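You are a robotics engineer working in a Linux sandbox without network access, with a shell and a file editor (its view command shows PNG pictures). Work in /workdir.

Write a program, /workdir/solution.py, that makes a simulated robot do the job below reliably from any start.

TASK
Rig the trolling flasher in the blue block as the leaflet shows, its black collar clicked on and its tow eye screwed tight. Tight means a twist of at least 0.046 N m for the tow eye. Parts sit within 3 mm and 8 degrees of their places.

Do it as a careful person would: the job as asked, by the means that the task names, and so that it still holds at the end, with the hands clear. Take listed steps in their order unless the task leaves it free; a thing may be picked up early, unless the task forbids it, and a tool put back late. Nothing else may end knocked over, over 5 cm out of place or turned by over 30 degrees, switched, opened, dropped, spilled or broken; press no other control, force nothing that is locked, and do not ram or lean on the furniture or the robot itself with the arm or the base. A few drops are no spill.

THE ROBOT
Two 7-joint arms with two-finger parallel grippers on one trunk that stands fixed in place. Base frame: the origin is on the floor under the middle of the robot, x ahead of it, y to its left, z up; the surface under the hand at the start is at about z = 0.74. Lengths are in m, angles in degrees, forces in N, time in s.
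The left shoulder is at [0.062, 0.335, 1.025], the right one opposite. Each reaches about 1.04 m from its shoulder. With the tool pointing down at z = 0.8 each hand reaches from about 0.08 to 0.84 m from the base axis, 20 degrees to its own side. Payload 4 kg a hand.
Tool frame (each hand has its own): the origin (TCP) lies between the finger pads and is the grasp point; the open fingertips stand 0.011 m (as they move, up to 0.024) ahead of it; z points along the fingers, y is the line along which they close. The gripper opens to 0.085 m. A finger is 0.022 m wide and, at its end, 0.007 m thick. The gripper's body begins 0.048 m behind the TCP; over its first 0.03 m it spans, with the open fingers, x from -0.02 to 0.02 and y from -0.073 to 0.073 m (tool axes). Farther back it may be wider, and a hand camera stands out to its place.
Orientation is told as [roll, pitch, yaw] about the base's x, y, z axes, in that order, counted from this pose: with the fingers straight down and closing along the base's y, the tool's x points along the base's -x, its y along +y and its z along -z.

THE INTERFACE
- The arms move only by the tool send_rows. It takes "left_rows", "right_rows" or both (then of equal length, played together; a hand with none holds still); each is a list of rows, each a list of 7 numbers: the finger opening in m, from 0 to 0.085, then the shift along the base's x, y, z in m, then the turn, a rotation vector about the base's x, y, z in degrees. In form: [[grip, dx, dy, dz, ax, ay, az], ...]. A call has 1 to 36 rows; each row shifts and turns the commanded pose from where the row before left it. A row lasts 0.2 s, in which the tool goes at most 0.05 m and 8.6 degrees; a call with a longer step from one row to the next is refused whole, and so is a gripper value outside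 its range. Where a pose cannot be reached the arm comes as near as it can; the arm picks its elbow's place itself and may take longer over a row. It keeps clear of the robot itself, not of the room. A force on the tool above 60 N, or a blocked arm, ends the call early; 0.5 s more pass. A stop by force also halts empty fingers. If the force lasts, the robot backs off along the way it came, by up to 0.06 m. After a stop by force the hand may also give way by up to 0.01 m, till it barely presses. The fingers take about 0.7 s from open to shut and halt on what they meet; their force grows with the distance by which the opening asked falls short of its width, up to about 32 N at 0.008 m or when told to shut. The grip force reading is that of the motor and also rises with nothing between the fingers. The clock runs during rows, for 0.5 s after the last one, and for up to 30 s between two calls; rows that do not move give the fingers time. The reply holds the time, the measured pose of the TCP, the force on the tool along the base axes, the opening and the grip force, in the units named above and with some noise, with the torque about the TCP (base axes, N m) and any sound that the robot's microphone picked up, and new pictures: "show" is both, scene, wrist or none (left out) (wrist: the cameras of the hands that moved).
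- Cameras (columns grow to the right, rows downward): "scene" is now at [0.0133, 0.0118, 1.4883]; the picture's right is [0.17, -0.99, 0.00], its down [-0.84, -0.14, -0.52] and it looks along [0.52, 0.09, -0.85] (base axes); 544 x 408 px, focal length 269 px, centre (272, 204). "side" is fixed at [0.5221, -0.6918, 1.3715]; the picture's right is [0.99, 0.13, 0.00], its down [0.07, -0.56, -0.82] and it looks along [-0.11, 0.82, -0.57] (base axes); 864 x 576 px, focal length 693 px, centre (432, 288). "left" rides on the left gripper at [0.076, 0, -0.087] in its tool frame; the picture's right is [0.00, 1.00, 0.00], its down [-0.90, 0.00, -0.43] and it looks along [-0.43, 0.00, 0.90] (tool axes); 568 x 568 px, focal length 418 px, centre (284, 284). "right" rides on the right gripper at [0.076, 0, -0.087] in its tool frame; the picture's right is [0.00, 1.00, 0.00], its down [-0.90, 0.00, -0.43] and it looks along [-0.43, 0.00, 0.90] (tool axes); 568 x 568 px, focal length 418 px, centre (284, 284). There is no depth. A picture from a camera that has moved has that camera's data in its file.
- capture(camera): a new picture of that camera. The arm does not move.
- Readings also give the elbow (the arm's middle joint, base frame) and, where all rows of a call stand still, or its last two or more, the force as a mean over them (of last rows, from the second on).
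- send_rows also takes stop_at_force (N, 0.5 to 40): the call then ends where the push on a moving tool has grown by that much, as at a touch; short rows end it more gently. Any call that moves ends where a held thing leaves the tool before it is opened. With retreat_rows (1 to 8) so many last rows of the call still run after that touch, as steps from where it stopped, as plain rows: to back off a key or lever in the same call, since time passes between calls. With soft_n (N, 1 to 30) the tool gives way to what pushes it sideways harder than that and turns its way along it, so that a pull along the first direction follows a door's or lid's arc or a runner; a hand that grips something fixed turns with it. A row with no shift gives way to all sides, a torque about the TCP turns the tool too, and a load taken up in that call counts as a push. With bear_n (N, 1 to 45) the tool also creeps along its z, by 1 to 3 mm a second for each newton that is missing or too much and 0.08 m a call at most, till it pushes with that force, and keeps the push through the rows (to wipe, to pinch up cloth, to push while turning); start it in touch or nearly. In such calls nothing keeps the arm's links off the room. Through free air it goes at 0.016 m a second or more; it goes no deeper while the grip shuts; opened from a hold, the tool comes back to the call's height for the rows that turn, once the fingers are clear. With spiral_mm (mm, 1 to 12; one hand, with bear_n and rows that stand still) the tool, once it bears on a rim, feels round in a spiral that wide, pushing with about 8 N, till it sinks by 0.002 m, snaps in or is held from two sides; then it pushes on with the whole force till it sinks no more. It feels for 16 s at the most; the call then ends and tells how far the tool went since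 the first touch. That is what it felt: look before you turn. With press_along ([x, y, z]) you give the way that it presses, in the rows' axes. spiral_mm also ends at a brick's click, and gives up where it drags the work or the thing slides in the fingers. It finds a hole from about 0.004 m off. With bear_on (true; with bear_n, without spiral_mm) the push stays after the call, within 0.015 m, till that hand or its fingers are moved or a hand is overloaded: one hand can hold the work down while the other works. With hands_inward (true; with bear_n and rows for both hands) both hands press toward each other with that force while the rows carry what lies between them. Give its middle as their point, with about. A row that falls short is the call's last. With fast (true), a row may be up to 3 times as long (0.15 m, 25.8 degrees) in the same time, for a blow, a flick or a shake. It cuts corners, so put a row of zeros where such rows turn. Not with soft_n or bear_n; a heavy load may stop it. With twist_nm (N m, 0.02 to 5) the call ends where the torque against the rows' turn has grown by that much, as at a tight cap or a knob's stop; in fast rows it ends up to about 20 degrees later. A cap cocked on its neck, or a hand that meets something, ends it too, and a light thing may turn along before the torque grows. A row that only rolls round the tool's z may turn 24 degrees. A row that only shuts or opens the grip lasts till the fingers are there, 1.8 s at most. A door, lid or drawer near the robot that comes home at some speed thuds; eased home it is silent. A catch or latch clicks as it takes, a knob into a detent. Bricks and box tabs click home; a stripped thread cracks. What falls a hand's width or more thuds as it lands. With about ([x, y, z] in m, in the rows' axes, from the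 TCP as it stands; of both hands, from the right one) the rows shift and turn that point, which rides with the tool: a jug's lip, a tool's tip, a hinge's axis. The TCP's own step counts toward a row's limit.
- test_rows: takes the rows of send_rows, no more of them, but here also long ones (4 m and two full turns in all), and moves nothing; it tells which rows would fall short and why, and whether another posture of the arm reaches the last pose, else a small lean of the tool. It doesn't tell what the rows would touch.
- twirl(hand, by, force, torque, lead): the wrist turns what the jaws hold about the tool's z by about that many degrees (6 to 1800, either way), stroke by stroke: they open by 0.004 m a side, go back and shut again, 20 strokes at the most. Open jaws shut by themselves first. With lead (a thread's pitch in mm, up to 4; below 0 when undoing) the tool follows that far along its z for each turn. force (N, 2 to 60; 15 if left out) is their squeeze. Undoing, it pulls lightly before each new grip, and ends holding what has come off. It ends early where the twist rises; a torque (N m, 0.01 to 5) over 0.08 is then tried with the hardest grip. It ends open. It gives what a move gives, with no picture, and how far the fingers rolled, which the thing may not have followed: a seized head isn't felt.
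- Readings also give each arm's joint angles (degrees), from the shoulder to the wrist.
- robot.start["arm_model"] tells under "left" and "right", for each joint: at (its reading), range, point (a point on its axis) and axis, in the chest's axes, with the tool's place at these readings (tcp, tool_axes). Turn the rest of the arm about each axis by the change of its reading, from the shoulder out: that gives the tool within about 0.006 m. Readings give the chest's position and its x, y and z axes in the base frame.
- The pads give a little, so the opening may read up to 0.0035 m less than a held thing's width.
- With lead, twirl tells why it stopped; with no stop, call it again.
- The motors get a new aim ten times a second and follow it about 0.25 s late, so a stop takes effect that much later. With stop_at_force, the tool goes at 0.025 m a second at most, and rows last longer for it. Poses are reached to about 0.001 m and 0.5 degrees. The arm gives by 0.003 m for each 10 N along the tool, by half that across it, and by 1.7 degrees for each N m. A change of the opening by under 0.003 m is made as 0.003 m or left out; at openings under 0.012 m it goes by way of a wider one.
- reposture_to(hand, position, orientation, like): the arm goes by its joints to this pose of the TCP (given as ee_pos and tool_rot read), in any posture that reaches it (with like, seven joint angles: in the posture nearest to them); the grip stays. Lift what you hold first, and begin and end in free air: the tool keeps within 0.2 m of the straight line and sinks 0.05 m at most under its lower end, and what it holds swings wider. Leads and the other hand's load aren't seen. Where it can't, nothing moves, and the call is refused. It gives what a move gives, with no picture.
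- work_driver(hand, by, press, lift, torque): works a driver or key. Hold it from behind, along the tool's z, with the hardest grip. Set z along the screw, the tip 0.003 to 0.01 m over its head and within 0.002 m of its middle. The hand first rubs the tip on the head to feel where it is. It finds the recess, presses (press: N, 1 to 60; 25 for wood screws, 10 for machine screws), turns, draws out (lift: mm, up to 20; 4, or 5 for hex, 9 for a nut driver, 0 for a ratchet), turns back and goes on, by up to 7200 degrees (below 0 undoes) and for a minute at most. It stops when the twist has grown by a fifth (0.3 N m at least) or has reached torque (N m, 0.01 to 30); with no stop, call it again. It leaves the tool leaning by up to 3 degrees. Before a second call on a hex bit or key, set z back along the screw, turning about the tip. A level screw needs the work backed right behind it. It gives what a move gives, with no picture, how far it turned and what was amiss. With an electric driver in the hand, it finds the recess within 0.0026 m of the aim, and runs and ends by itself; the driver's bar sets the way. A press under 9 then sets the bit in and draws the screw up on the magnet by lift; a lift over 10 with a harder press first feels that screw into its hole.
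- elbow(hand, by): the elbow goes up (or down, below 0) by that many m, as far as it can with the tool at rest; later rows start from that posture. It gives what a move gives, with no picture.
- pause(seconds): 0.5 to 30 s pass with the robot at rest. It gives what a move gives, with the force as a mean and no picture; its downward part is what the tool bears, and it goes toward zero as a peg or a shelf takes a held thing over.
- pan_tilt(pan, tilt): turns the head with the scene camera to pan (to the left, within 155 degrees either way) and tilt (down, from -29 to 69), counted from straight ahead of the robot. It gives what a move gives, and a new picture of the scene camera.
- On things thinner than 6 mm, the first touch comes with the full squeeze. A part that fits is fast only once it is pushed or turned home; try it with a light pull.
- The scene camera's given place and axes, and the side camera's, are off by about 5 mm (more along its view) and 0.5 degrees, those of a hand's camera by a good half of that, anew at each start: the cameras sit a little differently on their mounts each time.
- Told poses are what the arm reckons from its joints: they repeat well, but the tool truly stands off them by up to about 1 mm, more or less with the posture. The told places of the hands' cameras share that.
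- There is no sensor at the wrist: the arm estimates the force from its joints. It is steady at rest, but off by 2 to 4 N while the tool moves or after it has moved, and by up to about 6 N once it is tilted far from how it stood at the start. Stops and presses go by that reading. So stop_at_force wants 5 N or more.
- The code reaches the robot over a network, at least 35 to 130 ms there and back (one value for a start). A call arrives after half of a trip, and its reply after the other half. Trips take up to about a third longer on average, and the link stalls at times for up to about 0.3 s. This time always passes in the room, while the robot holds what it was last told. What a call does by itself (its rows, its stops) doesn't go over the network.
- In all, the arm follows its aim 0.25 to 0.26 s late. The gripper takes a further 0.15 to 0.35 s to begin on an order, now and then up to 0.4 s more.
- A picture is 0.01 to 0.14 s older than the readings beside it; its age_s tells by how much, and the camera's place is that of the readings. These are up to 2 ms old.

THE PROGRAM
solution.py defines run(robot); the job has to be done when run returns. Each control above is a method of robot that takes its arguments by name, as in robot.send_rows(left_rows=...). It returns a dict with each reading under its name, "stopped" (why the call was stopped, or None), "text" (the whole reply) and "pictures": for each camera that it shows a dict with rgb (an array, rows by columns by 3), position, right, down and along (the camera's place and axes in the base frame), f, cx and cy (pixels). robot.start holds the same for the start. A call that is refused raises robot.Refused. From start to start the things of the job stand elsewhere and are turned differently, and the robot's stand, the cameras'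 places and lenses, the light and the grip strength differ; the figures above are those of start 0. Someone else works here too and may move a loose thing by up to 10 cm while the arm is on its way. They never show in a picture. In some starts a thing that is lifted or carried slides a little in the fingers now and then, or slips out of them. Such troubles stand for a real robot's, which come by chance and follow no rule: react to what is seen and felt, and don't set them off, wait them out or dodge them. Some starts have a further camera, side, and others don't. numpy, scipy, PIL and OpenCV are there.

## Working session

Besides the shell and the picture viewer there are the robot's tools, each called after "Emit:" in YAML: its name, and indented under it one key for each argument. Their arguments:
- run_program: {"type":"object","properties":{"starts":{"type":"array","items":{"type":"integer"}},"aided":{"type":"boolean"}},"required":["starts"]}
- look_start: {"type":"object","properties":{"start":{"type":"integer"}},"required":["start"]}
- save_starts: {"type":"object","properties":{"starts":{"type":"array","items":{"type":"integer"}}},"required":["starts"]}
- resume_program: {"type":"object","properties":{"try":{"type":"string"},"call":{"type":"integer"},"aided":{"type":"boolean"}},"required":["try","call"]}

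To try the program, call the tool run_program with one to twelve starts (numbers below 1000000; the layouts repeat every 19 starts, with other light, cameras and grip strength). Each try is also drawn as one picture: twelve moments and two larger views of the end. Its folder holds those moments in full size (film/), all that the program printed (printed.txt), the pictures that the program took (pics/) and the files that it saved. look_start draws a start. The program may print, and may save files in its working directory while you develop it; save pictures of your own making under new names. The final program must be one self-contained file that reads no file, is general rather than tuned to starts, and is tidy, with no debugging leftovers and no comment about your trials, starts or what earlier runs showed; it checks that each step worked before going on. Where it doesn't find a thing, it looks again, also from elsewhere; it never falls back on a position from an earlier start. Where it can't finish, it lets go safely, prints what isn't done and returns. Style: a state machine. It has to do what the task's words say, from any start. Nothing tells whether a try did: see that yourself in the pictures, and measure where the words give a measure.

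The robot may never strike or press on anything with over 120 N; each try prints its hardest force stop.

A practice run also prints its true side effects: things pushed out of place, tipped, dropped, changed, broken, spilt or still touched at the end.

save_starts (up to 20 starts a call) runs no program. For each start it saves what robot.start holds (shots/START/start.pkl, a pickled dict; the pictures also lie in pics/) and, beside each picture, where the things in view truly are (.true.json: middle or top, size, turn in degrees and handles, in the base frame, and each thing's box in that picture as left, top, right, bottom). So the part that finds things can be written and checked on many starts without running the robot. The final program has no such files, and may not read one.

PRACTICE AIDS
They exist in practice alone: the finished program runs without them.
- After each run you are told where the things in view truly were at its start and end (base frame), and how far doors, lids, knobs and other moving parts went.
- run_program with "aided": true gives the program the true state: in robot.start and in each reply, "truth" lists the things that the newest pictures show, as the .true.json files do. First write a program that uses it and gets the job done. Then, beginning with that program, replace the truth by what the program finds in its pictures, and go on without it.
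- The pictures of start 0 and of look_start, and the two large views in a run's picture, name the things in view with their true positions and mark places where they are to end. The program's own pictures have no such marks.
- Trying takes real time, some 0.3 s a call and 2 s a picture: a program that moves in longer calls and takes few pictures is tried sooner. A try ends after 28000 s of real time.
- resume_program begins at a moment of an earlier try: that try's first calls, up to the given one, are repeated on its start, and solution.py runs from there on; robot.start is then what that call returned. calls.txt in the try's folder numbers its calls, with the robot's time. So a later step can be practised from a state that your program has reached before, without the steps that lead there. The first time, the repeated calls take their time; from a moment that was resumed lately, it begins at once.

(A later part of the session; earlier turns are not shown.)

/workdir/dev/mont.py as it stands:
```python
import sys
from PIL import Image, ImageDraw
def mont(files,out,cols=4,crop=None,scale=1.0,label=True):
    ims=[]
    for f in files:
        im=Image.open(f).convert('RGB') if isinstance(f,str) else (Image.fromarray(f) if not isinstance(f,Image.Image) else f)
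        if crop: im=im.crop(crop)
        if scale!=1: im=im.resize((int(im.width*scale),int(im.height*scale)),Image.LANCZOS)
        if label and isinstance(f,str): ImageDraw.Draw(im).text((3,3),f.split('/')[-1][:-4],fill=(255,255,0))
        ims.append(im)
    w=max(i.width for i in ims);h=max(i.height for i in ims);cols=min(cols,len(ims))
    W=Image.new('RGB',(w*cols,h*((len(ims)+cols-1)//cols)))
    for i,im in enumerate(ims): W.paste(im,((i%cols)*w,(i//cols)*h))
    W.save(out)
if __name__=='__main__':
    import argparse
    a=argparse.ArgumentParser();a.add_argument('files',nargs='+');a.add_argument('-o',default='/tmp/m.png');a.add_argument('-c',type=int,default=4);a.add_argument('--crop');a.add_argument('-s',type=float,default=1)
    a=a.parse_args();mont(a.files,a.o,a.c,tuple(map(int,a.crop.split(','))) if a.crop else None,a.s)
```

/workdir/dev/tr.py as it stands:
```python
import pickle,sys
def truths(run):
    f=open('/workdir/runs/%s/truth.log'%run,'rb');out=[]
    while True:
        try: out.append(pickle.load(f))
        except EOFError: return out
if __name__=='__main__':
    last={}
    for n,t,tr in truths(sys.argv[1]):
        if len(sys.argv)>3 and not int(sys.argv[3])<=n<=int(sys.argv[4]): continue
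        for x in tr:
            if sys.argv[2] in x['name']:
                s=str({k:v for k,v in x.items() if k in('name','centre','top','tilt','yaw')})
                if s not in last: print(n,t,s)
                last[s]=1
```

```bash
cd /workdir && ps aux | grep kin | head -3; python3 dev/show.py 40:215 042_located 062_located 123_located 103_located -c 4 -s 400 -z 1.3; cat src/e2_survey.py
```

```text
agent     1511  0.0  0.0   4320  2652 ?        S    03:01   0:00 grep kin


# ---------------------------------------------------------------- finding things

def tints(rgb):
    """Log ratios of red to green and of green to blue, and log brightness."""
    r, g, b = np.moveaxis(np.log(np.asarray(rgb, np.float32) + 6), -1, 0)
    return np.stack([r - g, g - b, (r + g + b) / 3], -1)


def fixed_view(picture):
    return View(picture, Pose(picture["position"], np.array([picture[axis] for axis in ("right", "down", "along")]).T))


def find_board(view):
    """Roughly where the board lies: the patch of its size that is warmest against what is round it."""
    cell = 0.005
    x, y = np.mgrid[0:1.1:cell, -0.9:0.9:cell]
    uv = view.project(np.dstack([x, y, np.full_like(x, BOARD_Z)]))
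    tint = tints(sample(view.rgb, uv))
    warmth = tint[..., 0] + tint[..., 1]
    seen = view.contains(uv)
    warmth = np.clip(warmth - np.median(warmth[seen]), -0.25, 0.35) * seen
    size = tuple(np.round(BOARD.corners.max(0)[1::-1] * 2 / cell).astype(int))
    wider = (size[0] + 12, size[1] + 12)
    best = (-np.inf, None)
    for yaw in range(-20, 21, 2):
        to_grid = cv2.getRotationMatrix2D((x.shape[1] / 2, x.shape[0] / 2), yaw, 1)
        turned = cv2.warpAffine(warmth, to_grid, x.shape[::-1], flags=cv2.WARP_INVERSE_MAP)
        merit = 2 * cv2.boxFilter(turned, -1, size, normalize=False) - cv2.boxFilter(turned, -1, wider, normalize=False)
        row, column = np.unravel_index(merit.argmax(), merit.shape)
        if merit.max() > best[0]:
            column, row = to_grid @ [column, row, 1]
            best = merit.max(), Pose([x[0, 0] + row * cell, y[0, 0] + column * cell, BOARD_Z], spin(yaw))
    return best[1]


HUES = {"wood": (0.0, 0.0, 0.035, 0.04), "brown": (0.15, 0.05, 0.07, 0.08), "table": (-0.32, -0.18, 0.04, 0.04),
        "grey": (-0.12, -0.22, 0.055, 0.07), "blue": (-0.29, -0.43, 0.045, 0.05), "orange": (0.53, 0.3, 0.11, 0.25),
        "red": (1.0, -0.08, 0.25, 0.12), "green": (-0.62, 0.6, 0.17, 0.22), "brass": (0.03, 0.55, 0.09, 0.22)}


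def colour_maps(view, board):
    """How likely each pixel has each colour. Hues are means and spreads of the tints, counted from the board's."""
    tint = tints(cv2.GaussianBlur(view.rgb, (0, 0), 0.6))
    on_board = (BOARD.draw(view, board) > 0) & (view.covered == 0)
    a, b, light = np.moveaxis(tint - np.median(tint[on_board] if on_board.any() else tint[0], axis=0), -1, 0)
    odds = {name: (1 + (((a - a0) / da) ** 2 + ((b - b0) / db) ** 2) / 8) ** -5 / np.sqrt(da * db)
            for name, (a0, b0, da, db) in HUES.items()}
    total = sum(odds.values())
    maps = {name: (each / total).astype(np.float32) for name, each in odds.items()}
    blurred_rim = cv2.morphologyEx(BOARD.draw(view, board), cv2.MORPH_GRADIENT, np.ones((3, 3))) > 0
    maps["grey"][blurred_rim] *= 0.5
    maps["silver"] = maps["grey"] + maps["wood"] * np.clip((-a / 2 - b - 0.07) / 0.05, 0, 1) * ~blurred_rim
    maps["white"] = maps["grey"] * np.clip((light + 0.7) / 0.3, 0, 1)
    maps["black"] = maps["grey"] * np.clip((-0.3 - light) / 0.3, 0, 1)
    maps["paper"] = (1 - maps["table"]) * (view.hit(view.pixels(), BOARD_Z)[..., 0] > board.p[0] + 0.155)
    maps["foreign"] = 1 - maps["wood"] - maps["brown"] - maps["table"] - maps["blue"]
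    return maps


def some(points, count):
    return points[np.random.default_rng(0).permutation(len(points))[:count]]


def probes(shape, R):
    """Points of a shape that has these axes, and points just outside its plan; from the floor under its middle."""
    pose = shape.resting(R, np.zeros(3), 0.0)
    face = shape.showing(R)
    cloud, plan, inner = pose(face.cloud), Plan(face, pose), []
    for piece in face.pieces:
        points = (pose @ piece.place)(piece.cloud())
        depths = -plan.outside(points)
        inner.append(points[depths >= min(1.99 * MM, depths.max() / 2, depths.max())])
    around = some(plan.around(3 * MM), 80)
    nearest = norm(around[:, None] - cloud[:, :2]).argmin(1)
    return some(np.concatenate(inner), 80), np.c_[around, cloud[nearest, 2]], cloud


class Search:
    """Looks for things in some pictures, over a patch of the bench that is cut into cells."""

    LAYER, LAYERS = 4 * MM, 27

    def __init__(self, bench, views, middle, half, cell, misleading=()):
        self.bench, self.views, self.cell = bench, [copy.copy(view) for view in views], cell
        self.misleading, self.trail = misleading, None
        self.maps = [colour_maps(view, bench.board) for view in views]
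        for view in self.views:
            view.bench, view.covered = bench, view.covered | bench.off_table(view.hit(view.pixels(), TABLE_Z))
        self.corner, self.counts = middle[:2] - half, (2 * np.broadcast_to(half, 2) / cell).astype(int)
        self.spots = np.c_[self.corner + cell * np.argwhere(np.ones(self.counts)), np.zeros(self.counts.prod())]
        self.floor = np.where(bench.inset(self.spots) > 2 * MM, BOARD_Z, TABLE_Z).reshape(self.counts)

    def explain(self, *bodies):
        """Takes the pixels of known things out of the search."""
        for view, body in itertools.product(self.views, bodies):
            if view.camera.local(body.pose(body.shape.corners))[:, 2].min() > 0.01:
                view.covered = view.covered | cv2.dilate(body.shape.draw(view, body.pose), np.ones((5, 5), np.uint8))

    def explain_room(self):
        """Takes wide grey or blue areas beside the board out of the search."""
        for view, maps in zip(self.views, self.maps):
            size = int(0.032 * view.f / (view.camera.p[2] - TABLE_Z)) | 1
            beside = (maps["grey"] + maps["blue"] > 0.5) & (BOARD.draw(view, self.bench.board) == 0)
            wide = cv2.blur(beside.astype(np.float32), (size, size)) > 0.9
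            view.covered = view.covered | cv2.dilate(wide.astype(np.uint8), np.ones((size + 4, size + 4), np.uint8))

    def volume(self, colour):
        """For each cell at each height, how much the pictures agree that it has a colour."""
        sums = np.zeros((self.LAYERS, *self.counts, 2), np.float32)
        for view, maps in zip(self.views, self.maps):
            seen = np.dstack([maps[colour], np.ones_like(maps[colour])]) * (view.covered == 0)[..., None]
            lens = np.array([[view.f, 0, view.centre[0]], [0, view.f, view.centre[1]], [0, 0, 1]]) @ view.camera.R.T
            beside = seen * (1 - BOARD.draw(view, self.bench.board))[..., None]
            for k, z in enumerate(TABLE_Z + self.LAYER * np.arange(self.LAYERS)):
                grid = np.c_[[0, self.cell, 0], [self.cell, 0, 0], at_height(self.corner, z) - view.camera.p]
                source, flags = seen if z > BOARD_Z - 3 * MM else beside, cv2.WARP_INVERSE_MAP | cv2.INTER_LINEAR
                sums[k] += cv2.warpPerspective(source, lens @ grid, self.counts[::-1].tolist(), flags=flags)
        return sums[..., 0] / (sums[..., 1] + 0.15)

    def cells(self, spots, points):
        index = np.round((spots[:, None, :2] + points[:, :2] - self.corner) / self.cell).astype(int)
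        return np.clip(index[..., 0], 0, self.counts[0] - 1), np.clip(index[..., 1], 0, self.counts[1] - 1)

    def read(self, volume, spots, heights, points):
        layer = np.round((heights[:, None] + points[:, 2] - TABLE_Z) / self.LAYER).astype(int)
        return volume[(np.clip(layer, 0, self.LAYERS - 1), *self.cells(spots, points))]

    def best_place(self, kind, way, spots, inside, outside):
        """Where a part that lies in a certain way agrees best with the colours: the merit and the pose."""
        inner, around, cloud = probes(kind.shape, way.R)
        low = np.r_[some(cloud[cloud[:, 2] < BOARD_Z - TABLE_Z], 150), np.zeros((1, 3))]

        def ground(spots):
            return self.bench.floor(spots) if way.downhill is None else np.full(len(spots), TABLE_Z)

        floor = ground(spots) + way.lift
        rough = (self.read(inside, spots, floor, inner[:12]).mean(1)
                 - self.read(outside, spots, floor, around[::8]).mean(1))
        spots = spots[np.argsort(-rough)[:400]]
        for step in min(kind.shape.radius, 0.064) * np.array([1 / 8, 1 / 16, 1 / 32, 0, 0]):
            floor = (self.floor[self.cells(spots, low)] - low[:, 2]).max(1)
            steady = abs(floor - ground(spots)) < 4 * MM
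            floor += way.lift
            merit = (self.read(inside, spots, floor, inner).mean(1)
                     * (1 - self.read(outside, spots, floor, around).mean(1)))
            merit *= steady * self.trust(spots)
            best = merit.argmax()
            found = merit[best], kind.shape.resting(way.R, spots[best], floor[best])
            spots = spots[best] + np.mgrid[-3:4, -3:4, 0:1].reshape(3, -1).T * max(step, self.cell / 2)
        return found

    def trust(self, spots):
        """Less for places where a closer look has shown nothing, and for those far from the trail of a lost part."""
        doubts = [norm((spots - place)[..., :2]) < 0.015 for place in self.misleading]
        if self.trail is not None:
            doubts.append(np.min([norm((spots - place)[..., :2]) for place in self.trail], axis=0) > 0.16)
        return 0.6 ** np.sum(doubts, axis=0)

    def guesses(self, kind, fallen):
        """For each way that a part may lie: the merit of its best place, the pose there and the odds of that way."""
        radius, inside, outside = kind.shape.radius, self.volume(kind.colour), self.volume(kind.unlike) ** 2
        layers = int((kind.shape.height + kind.perch) / self.LAYER) + 7
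        near = cv2.dilate(inside[:layers].max(0), np.ones((int(min(radius, 0.04) / self.cell) | 1,) * 2)) > 0.5
        spots, found = self.spots[near.ravel()], []
        for way in fallen_ways(kind) if fallen and kind.perch else usual_ways(kind, self.bench.board):
            places = spots[self.bench.inset(spots) > 0.02] if way.lift else spots
            if way.downhill is not None:
                reach = way.downhill * radius
                places = spots[(self.bench.inset(spots + reach) < 0) & (self.bench.inset(spots - reach) > 0)]
            if len(places):
                found.append((*self.best_place(kind, way, places, inside, outside), way.odds))
        return sorted(found, key=lambda guess: -guess[0] * guess[2])

    def agreement(self, kind, pose):
        """How well a part's outline encloses its colour, with bare ground round it. A bright part mirrors some wood."""
        shape, sums = kind.shape.showing(pose.R), np.full((2, 2), 1e-6)
        for view, maps in zip(self.views, self.maps):
            uv = view.project(pose(shape.corners))
            gap = int(min(2.5 * MM * view.f / norm(pose.p - view.camera.p), 10)) + 2
            low, high = (np.clip(corner, 0, view.size).astype(int) for corner in (uv.min(0) - gap, uv.max(0) + gap + 1))
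            if np.all(high > low):
                crop, blank = np.s_[low[1]:high[1], low[0]:high[0]], np.zeros((high - low)[::-1], np.uint8)
                inside, free = shape.draw(view, pose, blank.copy(), low), view.covered[crop] == 0
                if pose(shape.corners)[:, 2].min() < BOARD_Z - 0.008 and self.bench.inset(pose(shape.middle)) < 0:
                    free &= BOARD.draw(view, self.bench.board, blank, low) == 0
                away = cv2.distanceTransform(1 - inside, cv2.DIST_L2, 3)
                for k, (zone, likely) in enumerate(((away == 0, maps[kind.colour][crop]),
                                                    ((away > 1) & (away <= gap), 1 - maps[kind.unlike][crop] ** 2))):
                    sums[k] += likely[zone & free].sum(), (zone & free).sum()
        enclosed, bare = sums[:, 0] / (sums[:, 1] + 3)
        return min(enclosed / 0.65, 0.9) * bare if shape.face else enclosed * bare

    def rate(self, kind, pose, odds=1.0, loose=False):
        """Fits a guess to the pictures; gives how well it then agrees with them, and its pose.

        A part that is level is kept so, unless it is let loose.
        """
        close = self.cell < 1.5 * MM
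        level = not loose and (abs(pose.R[2]).max() if kind.perch else abs(pose.axis[2])) > 0.999
        if kind.shape is SHAFT:
            pose = best_move(SHAFT, pose, self.views, shifts(pose.axis * 0.025, np.cross(UP, pose.axis) * 0.002))
        elif close if kind.shape.radius > 0.02 else lean(pose.axis) < 1:
            pose = best_move(kind.shape.showing(pose.R), pose, self.views, shifts(*LEVEL * 0.004))
        shift = np.array([2, 2, 3 if kind.perch and not level else 1]) * MM
        for _ in range(2 if kind.perch and not level else 1):
            pose, share = fit(kind.shape.showing(pose.R), pose, self.views, shift, [0.01, 0.01, 5] if level else 6,
                              (9, 6, 4, 2, 2) if close else (4, 3, 2, 2))
        return odds * self.trust(pose(kind.shape.middle)) * np.sqrt(share * self.agreement(kind, pose)), pose

    def find(self, kind, fallen=False, known=()):
        """The most likely part of a kind, which may still be at a known pose; and how well it fits the pictures."""
        guesses = self.guesses(kind, fallen)
        count = 60 if self.cell < 1.5 * MM else 30 if fallen else 8
        tries = [(pose, odds) for k, (merit, pose, odds) in enumerate(guesses)
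                 if merit > 0.6 * guesses[0][0] and (k < count or odds == 1 and k < 3 * count)]
        rated = [self.rate(kind, *each) for each in tries + [(pose, 0.95) for pose in known]]
        if not rated:
            return None, 0.0
        quality, pose = max(rated, key=lambda each: each[0])
        if fallen and kind.shape is SHAFT:
            quality, pose = max((self.rate(kind, end @ Pose(R=spin(roll))) for end in (pose, reversed_pose(SHAFT, pose))
                                 for roll in (0, 45, 90, 135)), key=lambda each: each[0])
        elif fallen:
            quality, pose = max((quality, pose), self.rate(kind, pose, 0.9, loose=True), key=lambda each: each[0])
        return Thing(kind, self.at_rest(kind, pose), fallen), quality

    def at_rest(self, kind, pose):
        """A tapered part that lies on the open board leans as its shape makes it."""
        middle = pose(kind.shape.middle)
        if kind.lying == 90 or abs(lean(pose.axis) - kind.lying) > 10 or self.bench.inset(middle) < 0.01:
            return pose
        axes = swing(pose.axis, tipped(azimuth(pose.axis), kind.lying)[:, 2]) @ pose.R
        return fit(kind.shape, kind.shape.resting(axes, middle, BOARD_Z), self.views,
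                   [0.002, 0.002, 0.0005], [0.01, 0.01, 5], (3, 2, 2))[0]

    def find_anywhere(self, kind, fallen=False):
        """Like find, but a doubtful match has to hold its own against the best ones elsewhere."""
        options, misleading = [self.find(kind, fallen)], self.misleading
        while len(options) < 3 and 0 < options[-1][1] < kind.sure + 0.15:
            self.misleading = [*self.misleading, options[-1][0].middle]
            options.append(self.find(kind, fallen))
        self.misleading = misleading
        return max(options, key=lambda option: option[1])


# A way to lie: the part's axes, how likely that is, how high something holds it up, and where it leans off the board.
Way = collections.namedtuple("Way", "R odds lift downhill", defaults=(1, 0.0, None))


def usual_ways(kind, board):
    """The ways a part may be found: on its stand if it has one, else on its foot, on its side or leaning."""
    shape = kind.shape
    if shape is SHAFT:
        return [Way(spin(board.yaw + yaw) @ pitch(90), lift=kind.perch) for yaw in range(0, 360, 90)]
    yaws = {STAR: range(0, 90, 6), CARRIER: range(0, 90, 9), EYE: range(0, 180, 45), BLOCK: (0, 90),
            LEAFLET: range(-30, 31, 2)}.get(shape, (0,))
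    upright = [spin(board.yaw + yaw) for yaw in yaws]
    ways = [Way(R, lift=kind.perch) for R in upright]
    if shape not in (STAR, BLOCK, LEAF, LEAFLET):
        rolls = {EYE: {90: 0.99, 45: 0.9, 135: 0.9, 0: 0.9}, CARRIER: {45: 0.9}}.get(shape, {0: 0.9})
        headings = range(0, 180 if kind.reversible else 360, 5 if shape is TUBE else 15)
        for yaw, angle, roll in itertools.product(headings, {90, kind.lying}, rolls):
            ways.append(Way(spin(yaw) @ pitch(angle) @ spin(roll), rolls[roll]))
    if shape in (CARRIER, HOOD, COLLAR):
        for side, angle, R in itertools.product(board.yaw + np.arange(0, 360, 90), (15, 25, 35), upright):
            ways.append(Way(tipped(side, angle) @ R, 0.95, downhill=heading(side)))
    return ways


def fallen_ways(kind):
    """The ways a part that belongs on a stand may lie once it has been dropped."""
    if kind.shape is SHAFT:
        return [Way(spin(yaw) @ pitch(angle), lift=lift * MM)
                for yaw in range(0, 360, 2) for angle, lift in ((90, 0), (90, 8), (90, 22), (83, 0), (97, 0))]
    if kind.shape is STAR:
        ways = [Way(spin(yaw), lift=lift) for yaw in range(0, 90, 6) for lift in (0, kind.perch)]
        return ways + [Way(tipped(side, angle) @ spin(yaw), 0.9, lift * MM) for yaw in range(0, 90, 10)
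                       for side in range(0, 360, 45) for angle, lift in ((12, 0), (24, 0), (15, 10))]
    lies = [(90, 0, 1), (90, 21, 0.9)] + [(roll, 0, 0.9) for roll in (0, 30, 60, 120, 150)]
    ways = [Way(spin(yaw) @ pitch(90) @ spin(roll), odds, lift * MM)
            for yaw in range(0, 180, 9) for roll, lift, odds in lies]
    return ways + [Way(spin(yaw) @ pitch(angle) @ spin(90), 0.9) for yaw in range(0, 360, 12) for angle in (75, 55, 30)]


def fit_fallen_shaft(prior, views):
    """Measures a shaft that has been dropped; its tab tells how it is rolled."""
    spot = UP * KINDS["shaft"].hold
    pose = best_move(SHAFT, prior, views, shifts(prior.axis * 0.015, np.cross(UP, prior.axis) * 0.004))
    pose = fit(SHAFT, pose, views, 0.003, 2, pivot=spot)[0]
    rolls = [fit(TAB, pose @ Pose(R=spin(roll)), views, 0.0007, 4, (4, 3, 2, 2)) for roll in range(0, 180, 15)]
    tab = max(rolls, key=lambda each: each[1])[0]
    return fit(SHAFT, Pose(tab.p, swing(tab.axis, pose.axis) @ tab.R), views, 0.001, 1, (3, 2, 2), pivot=spot)


def presence(thing, view, board):
    """How plainly a picture shows a thing at its pose, by its edges and its colour."""
    shape = thing.shape.showing(thing.pose.R)
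    pose, share = fit(shape, thing.pose, [view], [0.0007, 0.0007, 0.001], [1, 1, 4])
    inside = (shape.draw(view, pose) > 0) & (view.covered == 0)
    return share * colour_maps(view, board)[thing.kind.colour][inside].sum() / (inside.sum() + 1)


def read_leaf(pose, views):
    """Turns a leaf's frame so that x is toward its smooth edge and y is its printed face.

    That face has a stripe along the smooth edge; from the other face the jagged edge looks rough.
    """
    angles, radii = np.radians(np.linspace(-32, 32, 130)), 59.4 - np.array([[-0.5], [0.5], [3.6], [8]])
    stripe, rough = np.zeros(2), np.zeros(2)
    for k, side in enumerate((1, -1)):
        points = pose(np.dstack([side * (radii * np.cos(angles) - 43.9), 0 * radii * angles,
                                 40 + radii * np.sin(angles)]) * MM)
        red = np.concatenate([np.log(sample(view.rgb, view.project(points))[..., 0] + 6.0) for view in views], axis=1)
        stripe[k], rough[k] = np.median(red[3] - red[2]), np.median(abs(red[:2, 4:] - red[:2, :-4]).max(0))
    printed = stripe.max() > 0.25
    x = np.array([1, -1])[stripe.argmax() if printed else rough.argmin()]
    y = np.sign(pose.local(views[0].camera.p)[1]) * (1 if printed else -1)
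    return pose @ Pose(LEAF.middle, np.diag([x, y, x * y])) @ Pose(-LEAF.middle)Traceback (most recent call last):
  File "/workdir/dev/show.py", line 19, in <module>
    mont(ims,'/tmp/m.png',a.c)
    ~~~~^^^^^^^^^^^^^^^^^^^^^^
  File "/workdir/dev/mont.py", line 11, in mont
    w=max(i.width for i in ims);h=max(i.height for i in ims);cols=min(cols,len(ims))
ValueError: max() iterable argument is empty
```

View /tmp/m.png

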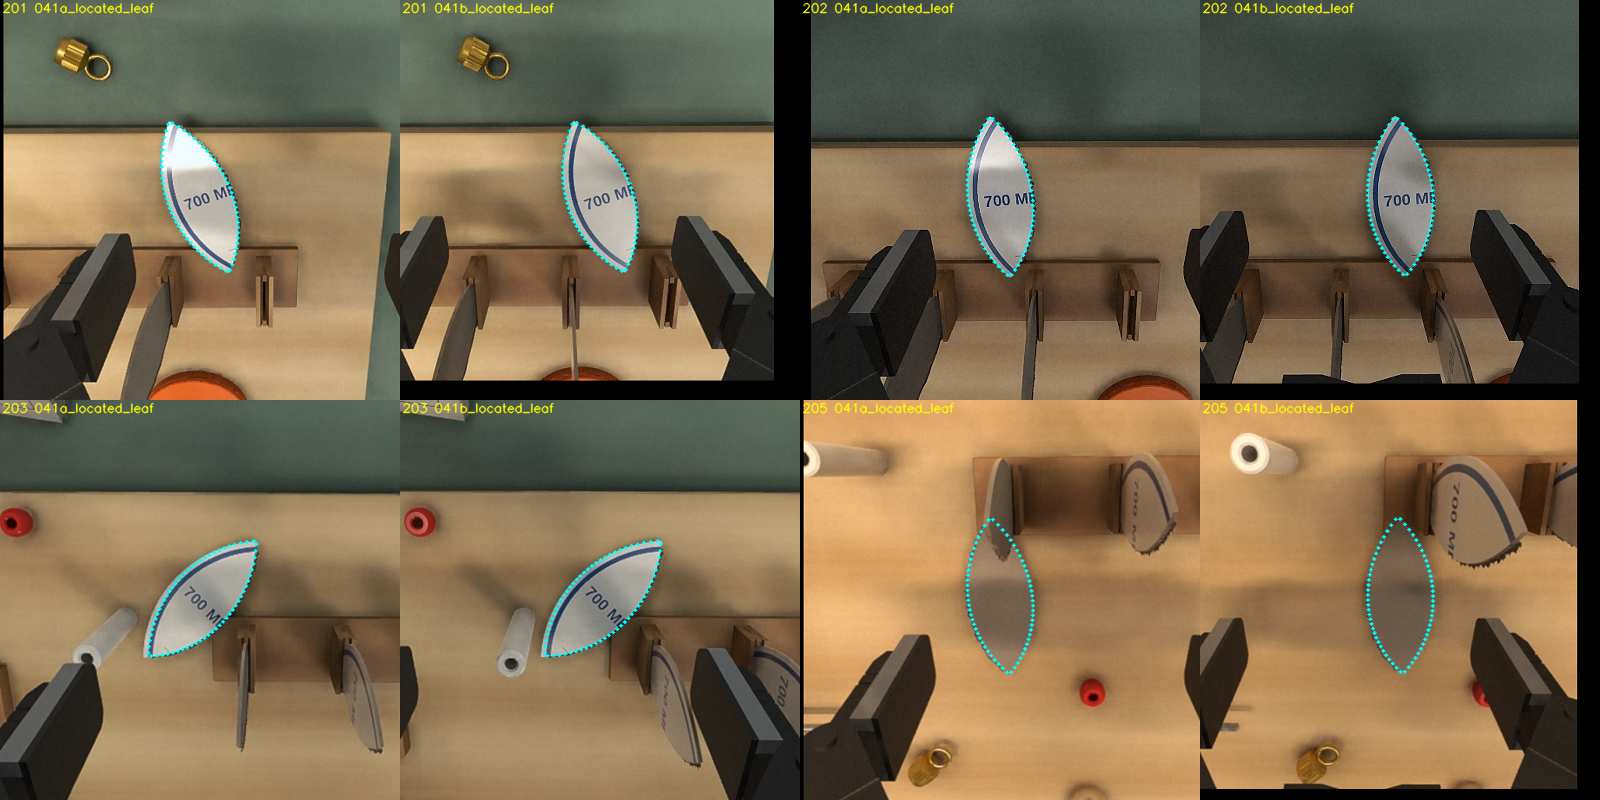

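```bash
cd /workdir && python3 dev/show.py 40:215 042?_located 062?_located 123?_located 103?_located -c 4 -s 400 -z 1.3; ls runs/040_start215 | head -50; cat dev/env.py; cat dev/tclose.py; cat dev/dbg.py
```

```text
calls.txt
ck_0000.st
ck_0016.st
ck_0019.st
ck_0033.st
ck_0035.st
ck_0053.st
ck_0056.st
ck_0063.st
ck_0071.st
ck_0074.st
ck_0078.st
ck_0086.st
ck_0089.st
ck_0109.st
ck_0112.st
ck_0119.st
ck_0122.st
ck_0138.st
ck_0141.st
ck_0155.st
ck_0174.st
ck_0177.st
ck_0180.st
ck_0192.st
ck_0212.st
ck_0215.st
ck_0221.st
ck_0224.st
ck_0240.st
ck_0244.st
ck_0255.st
ck_0257.st
ck_0276.st
ck_0279.st
ck_0284.st
ck_0300.st
ck_0303.st
ck_0311.st
ck_0314.st
ck_0320.st
ck_0325.st
film
film.png
log.txt
moves.log
pics
printed.txt
solution.py
truth.log
import sys,glob
sys.path.insert(0,'/workdir/dev')
for _f in sorted(glob.glob('/workdir/src/*.py')): exec(compile(open(_f).read(),_f,'exec'))
exec(open('/workdir/dev/dbg.py').read())
from mont import mont
def section(v,c,half=22,z0=-3,z1=25,s=14,normal=None):
    """picture on the upright plane through c that faces the camera; c=(x,y,zbase)"""
    c=np.array(c,float);d=unit((c-v.camera.p)*[1,1,0]) if normal is None else normal;e=np.cross(d,UP)
    X,Z=np.meshgrid(np.arange(-half*s,half*s+1)/s,np.arange(z1*s,z0*s-1,-1)/s)
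    im=cv2.remap(v.rgb,*v.project(c+X[...,None]*MM*e+Z[...,None]*MM*UP).astype(np.float32).transpose(2,0,1),cv2.INTER_CUBIC)
    im=(255*(im/255.)**0.75).astype(np.uint8).copy()
    for x in range(-half//5*5+5,half+1,5):
        for z in range(0,z1+1,5): cv2.circle(im,(int((x+half)*s),int((z1-z)*s)),1,(0,255,255) if x and z else (255,0,255),-1)
    return im
def plan_view(v,c,half=22,s=10):
    c=np.array(c,float);X,Y=np.meshgrid(np.arange(-half*s,half*s+1)/s,np.arange(half*s,-half*s-1,-1)/s)
    im=cv2.remap(v.rgb,*v.project(c+np.dstack([X,Y,0*X])*MM).astype(np.float32).transpose(2,0,1),cv2.INTER_CUBIC)
    im=(255*(im/255.)**0.75).astype(np.uint8).copy()
    for x in range(-half//5*5+5,half+1,5):
        for z in range(-half//5*5+5,half+1,5): cv2.circle(im,(int((x+half)*s),int((half-z)*s)),1,(0,255,255) if x and z else (255,0,255),-1)
    return im
def overlay(v,shape,pose,half=None,s=3,more=()):
    c=v.project(pose(shape.middle));half=half or int(shape.radius*v.f/v.camera.local(pose(shape.middle))[2]*1.25)+6
    s=s if s>20 else s*2*half;k=s/(2*half)
    M=np.array([[k,0,(half-c[0])*k],[0,k,(half-c[1])*k]]);im=cv2.warpAffine(v.rgb,M,(int(s),int(s)),flags=cv2.INTER_CUBIC)
    for sh,po in ((shape,pose),*more):
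        for u in seen_edges(sh,po,v)[1]: cv2.circle(im,tuple(np.round((M@np.r_[u,1])*16).astype(int)),20,(0,255,255),-1,cv2.LINE_AA,4)
    return im
def survey_data(N):
    d=glob.glob('/workdir/runs/01[78]_start%d'%N)[0];p,R,T,names=pickle.load(open(d+'/survey.pkl','rb'))
    return Pose(p,R),[loadv(d+'/s%d'%i) for i in range(len(names))],names,T,loadv(d+'/scene')
NAMES={'green rig bead':'green bead','red rig bead':'red bead','rotor leaf':'leaf','flasher shaft':'shaft','star collar':'collar'}
def true_things(T):
    out=[];seen=[]
    for t in T:
        k=KINDS[NAMES.get(t['name'],t['name'])];R=spin(t['yaw'])
        if any(n==k.name and norm(np.array(c)-t['centre'])<.005 for n,c in seen): continue
        seen.append((k.name,t['centre']))
        if k.name=='shaft': R=np.array([[0,0,1],[-1,0,0],[0,-1,0.]]).T
        th=Thing(k,Pose(np.array(t['centre'])-R@k.shape.middle,R));th.tilt=t['tilt'];out.append(th)
    S=[t for t in out if t.kind.name=='shaft'][0].middle.copy();S[2]=BOARD_Z
    th=Thing(KINDS['block'],Pose(S+[0.076,-0.014,0],spin(90)));th.tilt=0
    return out+[th],S
"""replays the close looks of a run through find_again"""
exec(open('/workdir/dev/env.py').read())
import re,time
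from tr import truths
class R: pass
run,starts,pat=sys.argv[1],sys.argv[2].split(','),sys.argv[3] if len(sys.argv)>3 else ''
say=lambda *a:None;keep=lambda *a:None
def note(tag,thing,prior,share,views): last[0]=share
last=[0];tot=bad=0;T0=time.time();ims=[]
for s in starts:
    d='/workdir/runs/%s_start%s'%(run,s);ck=None;TR=truths(d.split('/')[-1]);L=open(d+'/log.txt').read().splitlines();memo={}
    for i,l in enumerate(L):
        if l.startswith('== ck'): ck=int(l.split()[2])
        m=re.match(r'#(\d+) located (.*?) (\[|NOTHING)',l)
        if not m or not re.search(pat,m[2]): continue
        fs=sorted(glob.glob(d+'/v%s?_located*.png'%m[1]))
        job,_=load_state(d+'/ck_%04d.st'%ck,R());part=job.part;views=[loadv(f) for f in fs]
        nxt=([int(x.split()[2]) for x in L[i:] if x.startswith('== ck')]+[9999])[0]
        _T['truth']=[t for n,_,t in TR if n<=nxt][-1]
        f=job.find_again(part,views);tot+=1;f=f and Thing(part.kind,f)
        tt=truth_of('x',f) if f else 'NONE'
        mm=re.search(r'err \[(.*?)\] tilt (\d+)',tt);flag=f is None
        if mm:
            e=np.array(mm[1].split(),float);tl=float(mm[2]);le=lean(f.pose.axis)
            if f.kind.reversible or f.shape is LEAF: tl,le=min(tl,180-tl),min(le,180-le)
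            flag=norm(e[:2])>2.5 or abs(e[2])>3 or abs(tl-le)>8
        if flag or pat:
            bad+=flag;print(s,m[1],m[2],f and 'lean %.0f az %.0f yaw %.0f'%(lean(f.pose.axis),azimuth(f.pose.axis),f.pose.yaw),'q %.2f'%last[0],tt,'| was',re.search(r'lean \S+ yaw \S+',l)[0] if 'lean' in l else '','BAD'*int(flag),flush=True)
            if f: ims+=[overlay(v,f.shape.showing(f.pose.R),f.pose,s=140) for v in views]
print(tot,bad,'%.1f s each'%((time.time()-T0)/tot))
if ims: mont(ims[:64],'/tmp/m.png',8)


# ---- development helpers
import pickle, os, io
np.set_printoptions(precision=4,suppress=True,linewidth=160)
def say(*a):
    print(*a,file=open('log.txt','a'))
def keep(view,name):
    cv2.imwrite(name+'.png',view.rgb[...,::-1])
    pickle.dump(dict(f=view.f,cx=view.centre[0]+.5,cy=view.centre[1]+.5,cam=(view.camera.p,view.camera.R),tool=None if view.tool is None else (view.tool.p,view.tool.R),opening=view.opening),open(name+'.pkl','wb'))
def loadv(name):
    name=name[:-4] if name[-4:] in('.png','.pkl') else name
    d=pickle.load(open(name+'.pkl','rb'));d['rgb']=cv2.imread(name+'.png')[...,::-1].copy()
    return View(d,Pose(*d['cam']),d['tool'] and Pose(*d['tool']),d['opening'])
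_n=[0]
def note(tag,thing,prior,share,views):
    _n[0]+=1
    if thing is None:
        say('#%03d'%_n[0],tag,'NOTHING')
        for i,v in enumerate(views): keep(v,'v%03d%s_%s_nothing'%(_n[0],'abcdefghijklmnopqrstuvwxyz'[i],tag))
        return
    k=thing.kind;h=UP*k.hold
    d='' if prior is None else 'd %s rot %s'%(np.round((thing.pose(h)-prior(h))/MM,1),np.round(np.degrees(rotvec(thing.pose.R@prior.R.T)),1))
    say('#%03d'%_n[0],tag,k.name,np.round(thing.pose(h),4),'lean %.1f yaw %.1f'%(lean(thing.pose.axis),thing.pose.yaw),d,'share %.3f'%share,truth_of(tag,thing))
    for i,v in enumerate(views):
        name='v%03d%s_%s_%s'%(_n[0],'abcdefghijklmnopqrstuvwxyz'[i],tag.replace(' ',''),k.name.replace(' ',''))
        keep(v,name);pickle.dump((k.name,thing.pose.p,thing.pose.R,None if prior is None else (prior.p,prior.R)),open(name+'.fit','wb'))
_T={}
_NAMES={'green rig bead':'green bead','red rig bead':'red bead','rotor leaf':'leaf','flasher shaft':'shaft','star collar':'collar'}
def truth_of(tag,thing):
    try:
        pose=_T['arm'].pose@thing.pose if tag in('held','slid') else thing.pose
        name='shaft' if thing.kind.name=='rod' else thing.kind.name
        m=pose(KINDS[name].shape.middle)
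        c=[t for t in _T.get('truth') or [] if _NAMES.get(t['name'],t['name'])==name and 'centre' in t]
        if not c or tag=='survey': return ''
        t=min(c,key=lambda t:norm(m-t['centre']))
        return 'TRUE err %s tilt %s yaw %s'%(np.round((m-t['centre'])/MM,1),t.get('tilt'),t.get('yaw'))
    except Exception as e: return repr(e)
def log(a,tag='',tgt=None):
    r=a.reply;n=a.name;_T['arm']=a
    say('   ',tag,n[0],'t',r['t'],np.round(a.pose.p,4),np.round(hand_angles(a.pose.R)).astype(int),'F',r[n+'_force'],'o',r[n+'_opening'],'' if tgt is None else np.round((a.pose.p-tgt.p)*1000,1),(r.get('stopped') or '')[:40],extra(r))
def extra(r):
    return ' | '.join(l for l in r.get('text','').splitlines() if not l.startswith(('t:','left_','right_','chest','head pan','stopped','hardest')) and 'joints allow' not in l)[:200]
class Counted:
    def __init__(s,robot,n=0): s._r=robot;s.n=n;s.start=robot.start;s.Refused=robot.Refused
    def __getattr__(s,k):
        f=getattr(s._r,k)
        def g(**kw):
            try: r=f(**kw)
            except s.Refused as e:
                say('    [REFUSED %s]'%k,str(e)[:300],{a:np.round(b,2).tolist() if isinstance(b,list) else b for a,b in kw.items() if 'rows' not in a});raise
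            s.n+=1
            if r.get('pictures') and r.get('truth'):
                _T['truth']=r['truth'];pickle.dump((s.n,r.get('t'),r['truth']),open('truth.log','ab'))
            if k in('send_rows','reposture_to','elbow','twirl'):
                pickle.dump((s.n,k,kw,{a:b for a,b in r.items() if a not in('pictures','truth')}),open('moves.log','ab'))
                if r['stopped'] and 'as much as was asked' not in r['stopped']: say('    [STOP %d]'%s.n,r['stopped'][:200],r['left_elbow'],r['right_elbow'])
                if 'heard' in r['text']: say('    [%d t=%s]'%(s.n,r['t']),[l for l in r['text'].splitlines() if 'heard' in l])
            return r
        return g
_SHAPES=lambda:{**{k:v for k,v in globals().items() if isinstance(v,Shape)},**{'stand%d'%i:v for i,v in enumerate(STANDS.values())}}
class _P(pickle.Pickler):
    def persistent_id(s,o):
        if isinstance(o,Counted): return ('robot',)
        if isinstance(o,Kind) and o.name in KINDS: return ('kind',o.name)
        if isinstance(o,Shape):
            for k,v in _SHAPES().items():
                if v is o: return ('s',k)
        if isinstance(o,type) and globals().get(o.__name__) is o: return ('g',o.__name__)
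def checkpoint(job,state):
    if state is None: return
    job._state=state.__name__;job._n=_n[0]
    for a in job.arms: a.reply={k:v for k,v in a.reply.items() if k not in('pictures','truth','arm_model')}
    _P(open('ck_%04d.st'%job.robot.n,'wb')).dump(job)
    say('== ck',job.robot.n,state.__name__,len(job.rig),job.part and job.part.kind.name,'t',max(a.reply['t'] for a in job.arms))
    if len(job.rig)>=UNTIL: raise SystemExit
def load_state(path,robot):
    class U(pickle.Unpickler):
        def persistent_load(s,i): return robot if i[0]=='robot' else KINDS[i[1]] if i[0]=='kind' else _SHAPES()[i[1]] if i[0]=='s' else globals().get(i[1],Rigger)
    job=U(open(path,'rb')).load();_n[0]=job._n;job.__dict__.setdefault('handled',[])
    return job,getattr(job,job._state)
UNTIL=99
```

View /tmp/m.png

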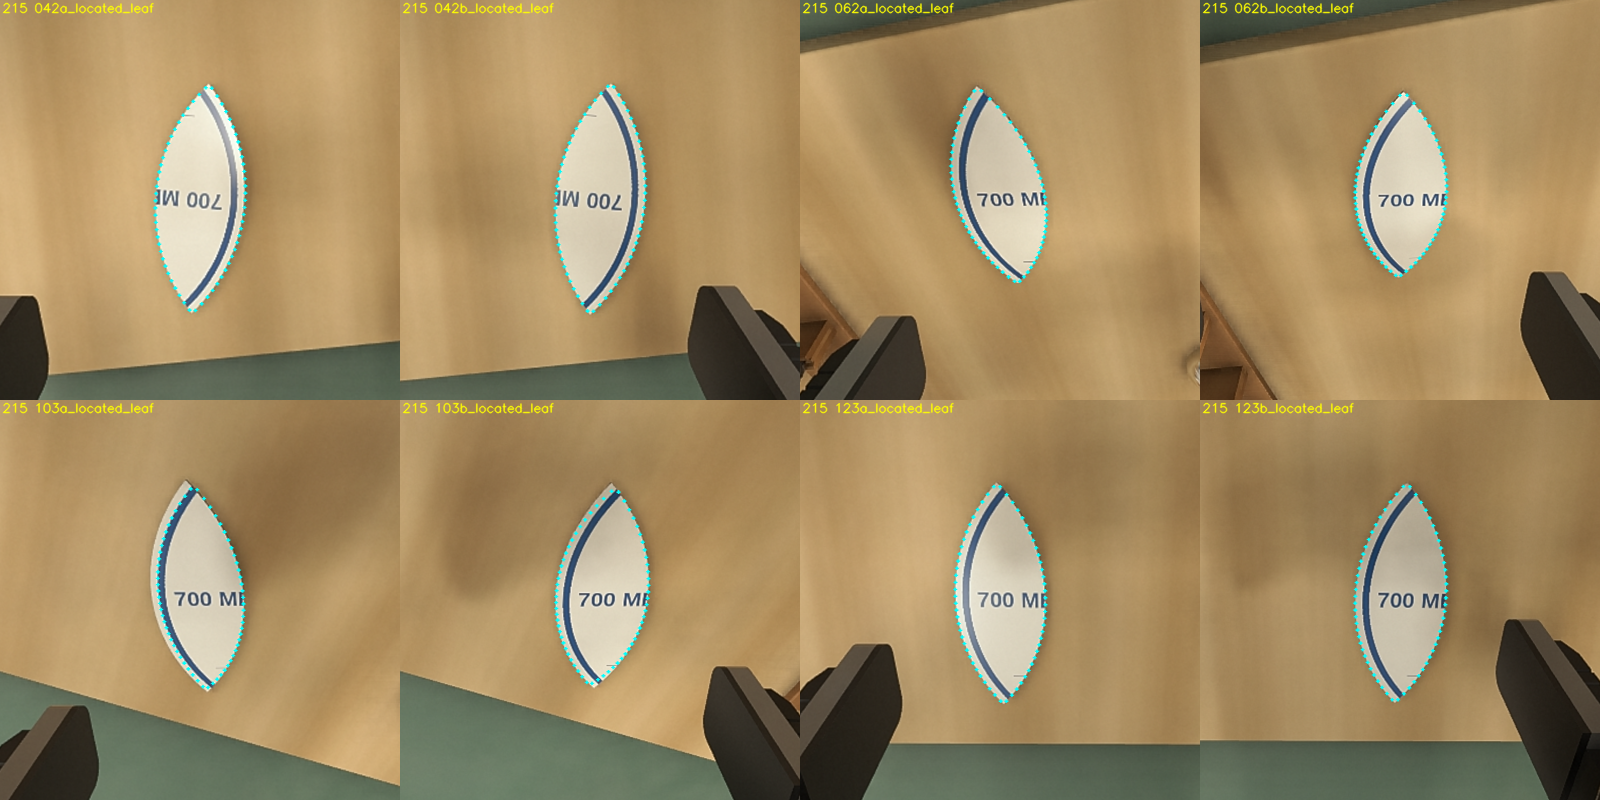

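```bash
cd /workdir && grep -E "located|board|held" runs/040_start215/log.txt | cut -c1-200; sed -n 1,150p src/b_arm.py
```

```text
#021 located leaf [ 0.5072 -0.3586  0.8341] lean 1.5 yaw 1.9 d [ 0.9  4.3 -0.3] rot [-0.  -1.5  0. ] share 0.739 TRUE err [-3.   1.4  0.1] tilt 1 yaw 0.0
#022 held leaf [ 0.0014 -0.      0.0174] lean 171.9 yaw 0.1  share 0.000 TRUE err [-2.6  0.1 -0.1] tilt 1 yaw 2.0
#041 located leaf [ 0.6286 -0.2839  0.7569] lean 90.0 yaw 24.2 d [-5.9  1.  -3.2] rot [179.4   5.5  -2. ] share 0.630 TRUE err [-6.4  0.4  1.9] tilt 84 yaw 0.0
#042 located leaf [ 0.3937 -0.3947  0.7669] lean 90.0 yaw -10.1 d [ 9.5  2.8 -6.5] rot [12.8 92.5 -3.1] share 0.785 TRUE err [-0.  -3.1  7.9] tilt 90 yaw -10.0
#043 located leaf [ 0.3942 -0.3917  0.767 ] lean 90.0 yaw -10.2 d [0.5 3.  0.1] rot [-0.7 -3.4 -0.1] share 0.827 TRUE err [ 0.5 -0.2  8. ] tilt 90 yaw -10.0
#062 located leaf [ 0.4021 -0.394   0.7667] lean 90.1 yaw -8.5 d [ 7.9 -2.3 -0.3] rot [0.4 1.5 1.7] share 0.786 TRUE err [-0.4 -1.4  7.8] tilt 90 yaw -8.0
#082 located leaf [ 0.3974 -0.3929  0.7669] lean 89.9 yaw -8.6 d [ -2.3 -57.7   8.2] rot [  2.1  -0.  177.5] share 0.791 TRUE err [-0.1 -1.3  7.9] tilt 90 yaw -9.0
#102 located leaf [ 0.3943 -0.3348  0.7661] lean 90.5 yaw -157.4 d [-7.6 -1.5  8.1] rot [-0.4 -0.8 22.6] share 0.799 TRUE err [-0.2 -1.5  7.3] tilt 90 yaw -157.0
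#103 located leaf [ 0.3964 -0.3342  0.764 ] lean 89.3 yaw -159.9 d [ 2.1  0.6 -2.1] rot [  5.8 -11.4  -2.3] share 0.630 TRUE err [ 0.8 -1.3  4.6] tilt 90 yaw -157.0
#123 located leaf [ 0.4078 -0.3326  0.7661] lean 90.4 yaw 179.3 d [ 1.  -0.3  8.1] rot [-0.4 -0.2 -0.7] share 0.796 TRUE err [ 0.4 -1.6  7.3] tilt 90 yaw 179.0
#143 located disc star [0.489 0.245 0.779] lean 2.7 yaw -0.1 d [ 0.5 -4.9  1.5] rot [ 2.7  0.3 -0.3] share 0.614 TRUE err [-1.  -4.9 -0.2] tilt 0 yaw -90.0
#144 held disc star [-0.0074  0.      0.0146] lean 128.0 yaw 90.0  share 0.000 TRUE err [-0.7 -5.2  0.6] tilt 1 yaw -91.0
#163 located disc star [0.4305 0.1452 0.7683] lean 0.0 yaw -2.3 d [ 0.7 -0.5  8.5] rot [ 0.  -0.  -0.3] share 0.683 TRUE err [-1.5  0.2  9.1] tilt 0 yaw -92.0
#164 located disc star [0.4309 0.1397 0.7611] lean 0.0 yaw -2.0 d [ 0.4 -5.5 -7.2] rot [0.  0.  0.3] share 0.640 TRUE err [-1.1 -5.3  1.9] tilt 0 yaw -92.0
#166 located disc star [0.4129 0.3058 0.7592] lean 0.0 yaw 88.1 d [ 2.1 -3.8  1.4] rot [ 0.   0.  90.1] share 0.648 TRUE err [-0.1 -0.2  0. ] tilt 0 yaw -92.0
#168 located disc star [0.4135 0.3528 0.7548] lean 16.5 yaw 86.9 d [ 0.6 -1.8  2.2] rot [ 2.5 -0.9 -0.9] share 0.608 TRUE err [ 0.5 -1.2  0.6] tilt 17 yaw -93.0
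#169 held disc star [-0.0062 -0.      0.0142] lean 127.9 yaw -0.2  share 0.000 TRUE err [-0.2 -1.1 -0.4] tilt 17 yaw -93.0


# ---------------------------------------------------------------- pictures

def sample(img, uv):
    shape = uv.shape[:-1]
    flat = uv.reshape(shape[0], -1, 2).astype(np.float32)
    got = cv2.remap(img, flat[..., 0], flat[..., 1], cv2.INTER_LINEAR, borderMode=cv2.BORDER_REPLICATE)
    return got.reshape(*shape, -1)


def segment(a, b, count):
    """Points along a straight edge, and its direction at each."""
    a, b = np.array(a, float), np.array(b, float)
    return a + (np.arange(count)[:, None] + 0.5) / count * (b - a), np.tile(unit(b - a), (count, 1))


def stack(pieces):
    return tuple(np.concatenate(column) for column in zip(*pieces))


def refine(residuals, x, sigma, rounds=2, prior=None):
    """Gauss-Newton steps on residuals(x), with a prior of spread sigma."""
    x, sigma = np.array(x, float), np.asarray(sigma, float)
    prior = np.zeros(len(x)) if prior is None else prior
    for _ in range(rounds):
        r = residuals(x)
        J = np.array([(residuals(x + step) - r) * 100 for step in np.diag(sigma) / 100]).T
        x -= sigma * np.linalg.solve(J.T @ J + np.eye(len(x)), J.T @ r + (x - prior) / sigma)
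    return x


class View:
    """A picture with the pose of its camera (axes: right, down, along)."""

    def __init__(self, picture, camera, tool=None, opening=0.085):
        self.rgb = np.asarray(picture["rgb"])[..., :3]
        self.camera, self.tool, self.opening, self.bench = camera, tool, opening, None
        self.f = picture["f"]
        self.centre = np.array([picture["cx"], picture["cy"]]) - 0.5
        self.size = np.array(self.rgb.shape[1::-1])
        self.img = cv2.GaussianBlur((self.rgb.astype(np.float32) / 255) ** 0.6, (0, 0), 0.7)
        self.covered = finger_mask(self) if tool else np.zeros(self.rgb.shape[:2], np.uint8)

    def in_hand(self, held=Pose()):
        """The same picture, with its camera given in the frame of the tool or of what it holds."""
        view = copy.copy(self)
        view.camera, view.tool = (self.tool @ held).inverse() @ self.camera, held.inverse()
        return view

    def project(self, points):
        q = self.camera.local(points)
        return q[..., :2] / np.maximum(q[..., 2:], 1e-3) * self.f + self.centre

    def pixels(self):
        return np.dstack(np.meshgrid(*map(np.arange, self.size)))

    def contains(self, uv, margin=3):
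        return np.all((uv >= margin) & (uv < self.size - margin), axis=-1)

    def rays(self, uv):
        xy = (np.asarray(uv, float) - self.centre) / self.f
        return np.concatenate([xy, np.ones_like(xy[..., :1])], -1) @ self.camera.R.T

    def hit(self, uv, z):
        """Where pixels lie in the level plane at height z."""
        d = self.rays(uv)
        return self.camera.p + d * (z - self.camera.p[2]) / d[..., 2:]

    def outline(self, points, tangents):
        """Pixels of edge points, and the edges' normals there."""
        uv = self.project(points)
        return uv, unit(self.project(points + 1e-4 * tangents) - uv) @ QUARTER

    def contrast(self, uv, normals, reach, sign=None):
        """Edge strength along the normals, in steps of half a pixel."""
        steps = np.arange(-reach - 1, reach + 1.01, 0.5)
        line = uv[:, None] + steps[None, :, None] * normals[:, None]
        side = 1.5 * (normals @ QUARTER)[:, None]
        profile = (sample(self.img, line - side) + sample(self.img, line) + sample(self.img, line + side)) / 3
        slope = profile[:, 2:] - profile[:, :-2]
        strength = norm(slope)
        if sign is not None:
            signed = np.maximum(0, slope.sum(2) * sign[:, None] / np.sqrt(3))
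            strength = np.where(sign[:, None] == 0, strength, signed)
        return steps[1:-1], strength

    def nearest_edges(self, uv, normals, reach, sign=None):
        """Offset and strength of the best edge near each pixel."""
        steps, g = self.contrast(uv, normals, reach, sign)
        peak = (g[:, 1:-1] >= g[:, :-2]) & (g[:, 1:-1] > g[:, 2:])
        merit = peak * np.sqrt(g[:, 1:-1]) * np.exp(-0.5 * (steps[1:-1] / reach) ** 2)
        k, i = merit.argmax(1) + 1, np.arange(len(uv))
        a, b, c = g[i, k - 1], g[i, k], g[i, k + 1]
        offset = steps[k] + 0.5 * np.clip(0.5 * (a - c) / np.minimum(a - 2 * b + c, -1e-6), -0.5, 0.5)
        return offset, b * (merit.max(1) > 0)


# ---------------------------------------------------------------- the hand

CAMERA_MOUNT = Pose([0.0762, 0, -0.0867], np.array([[0, 1, 0], [-0.9023, 0, -0.4311], [-0.4311, 0, 0.9023]]).T)
PAD_HALF, OPEN = 11 * MM, 0.085


def fingertip(opening):
    """How far the fingertips stand ahead of the TCP."""
    return np.sqrt(57.15 ** 2 - (opening / MM / 2 - 5.3) ** 2) * MM - 32.9 * MM


def pad_edges():
    """Edges of the open pads in the tool frame, with the way to their brighter side."""
    face, tip = 42.6, 10.4
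    lines = [((11, face + 1.35, -25), (11, face + 1.35, 5), 14, (0, 1, 0)),
             ((11, face + 6.45, -25), (11, face + 6.45, -8), 8, (0, -1, 0)),
             ((11, face + 2, -27.1), (11, face + 5.5, -27.1), 6, (0, 0, 1)),
             ((-11, face, -25), (-11, face, 5), 14, (0, -1, 0)),
             ((-6, face, tip), (5, face, tip), 8, (0, -1, 0)),
             ((10, face + 1.5, 8.1), (10, face + 5, 8.1), 5, (0, 0, 0))]
    pieces = []
    for mirror in ([1, 1, 1], [1, -1, 1]):
        for a, b, count, bright in lines:
            points, tangents = segment(a, b, count)
            pieces.append((points * mirror * MM, tangents * mirror, np.tile(bright, (count, 1)) * mirror))
    return stack(pieces)


def find_mount(picture):
    """The camera's pose on the hand, from where it sees the open pads."""
    points, tangents, bright = pad_edges()
    sigma = np.repeat([2.5 * MM, 0.004], 3)
    view = View(picture, CAMERA_MOUNT)

    def pixels(x):
        view.camera = CAMERA_MOUNT.nudged(x)
        return view.project(points)

    target, normals = view.outline(points, tangents)
    sign = np.sign(np.round(((view.project(points + 1e-4 * bright) - target) * normals).sum(1), 6))
    gray = cv2.GaussianBlur(view.img.mean(2), (0, 0), 1.5)
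    slope = np.dstack([cv2.Sobel(gray, -1, 1, 0), cv2.Sobel(gray, -1, 0, 1)]) / 8
    shifts = np.mgrid[-42:43:1.5, -42:43:1.5].reshape(2, -1).T
    for side in np.split(np.arange(len(points)), 2):
        g = (sample(slope, target[side, None] + shifts) * normals[side, None]).sum(2) * sign[side, None]
        target[side] += shifts[np.clip(g, -0.02, 0.02).mean(0).argmax()]
    x = refine(lambda x: (pixels(x) - target).ravel() / 10, np.zeros(6), sigma)
    for reach in (6, 4, 3, 2, 2):
        uv = pixels(x)
        offset, strength = view.nearest_edges(uv, normals, reach, sign)
        target = uv + normals * offset[:, None]
        for _ in range(3):
```

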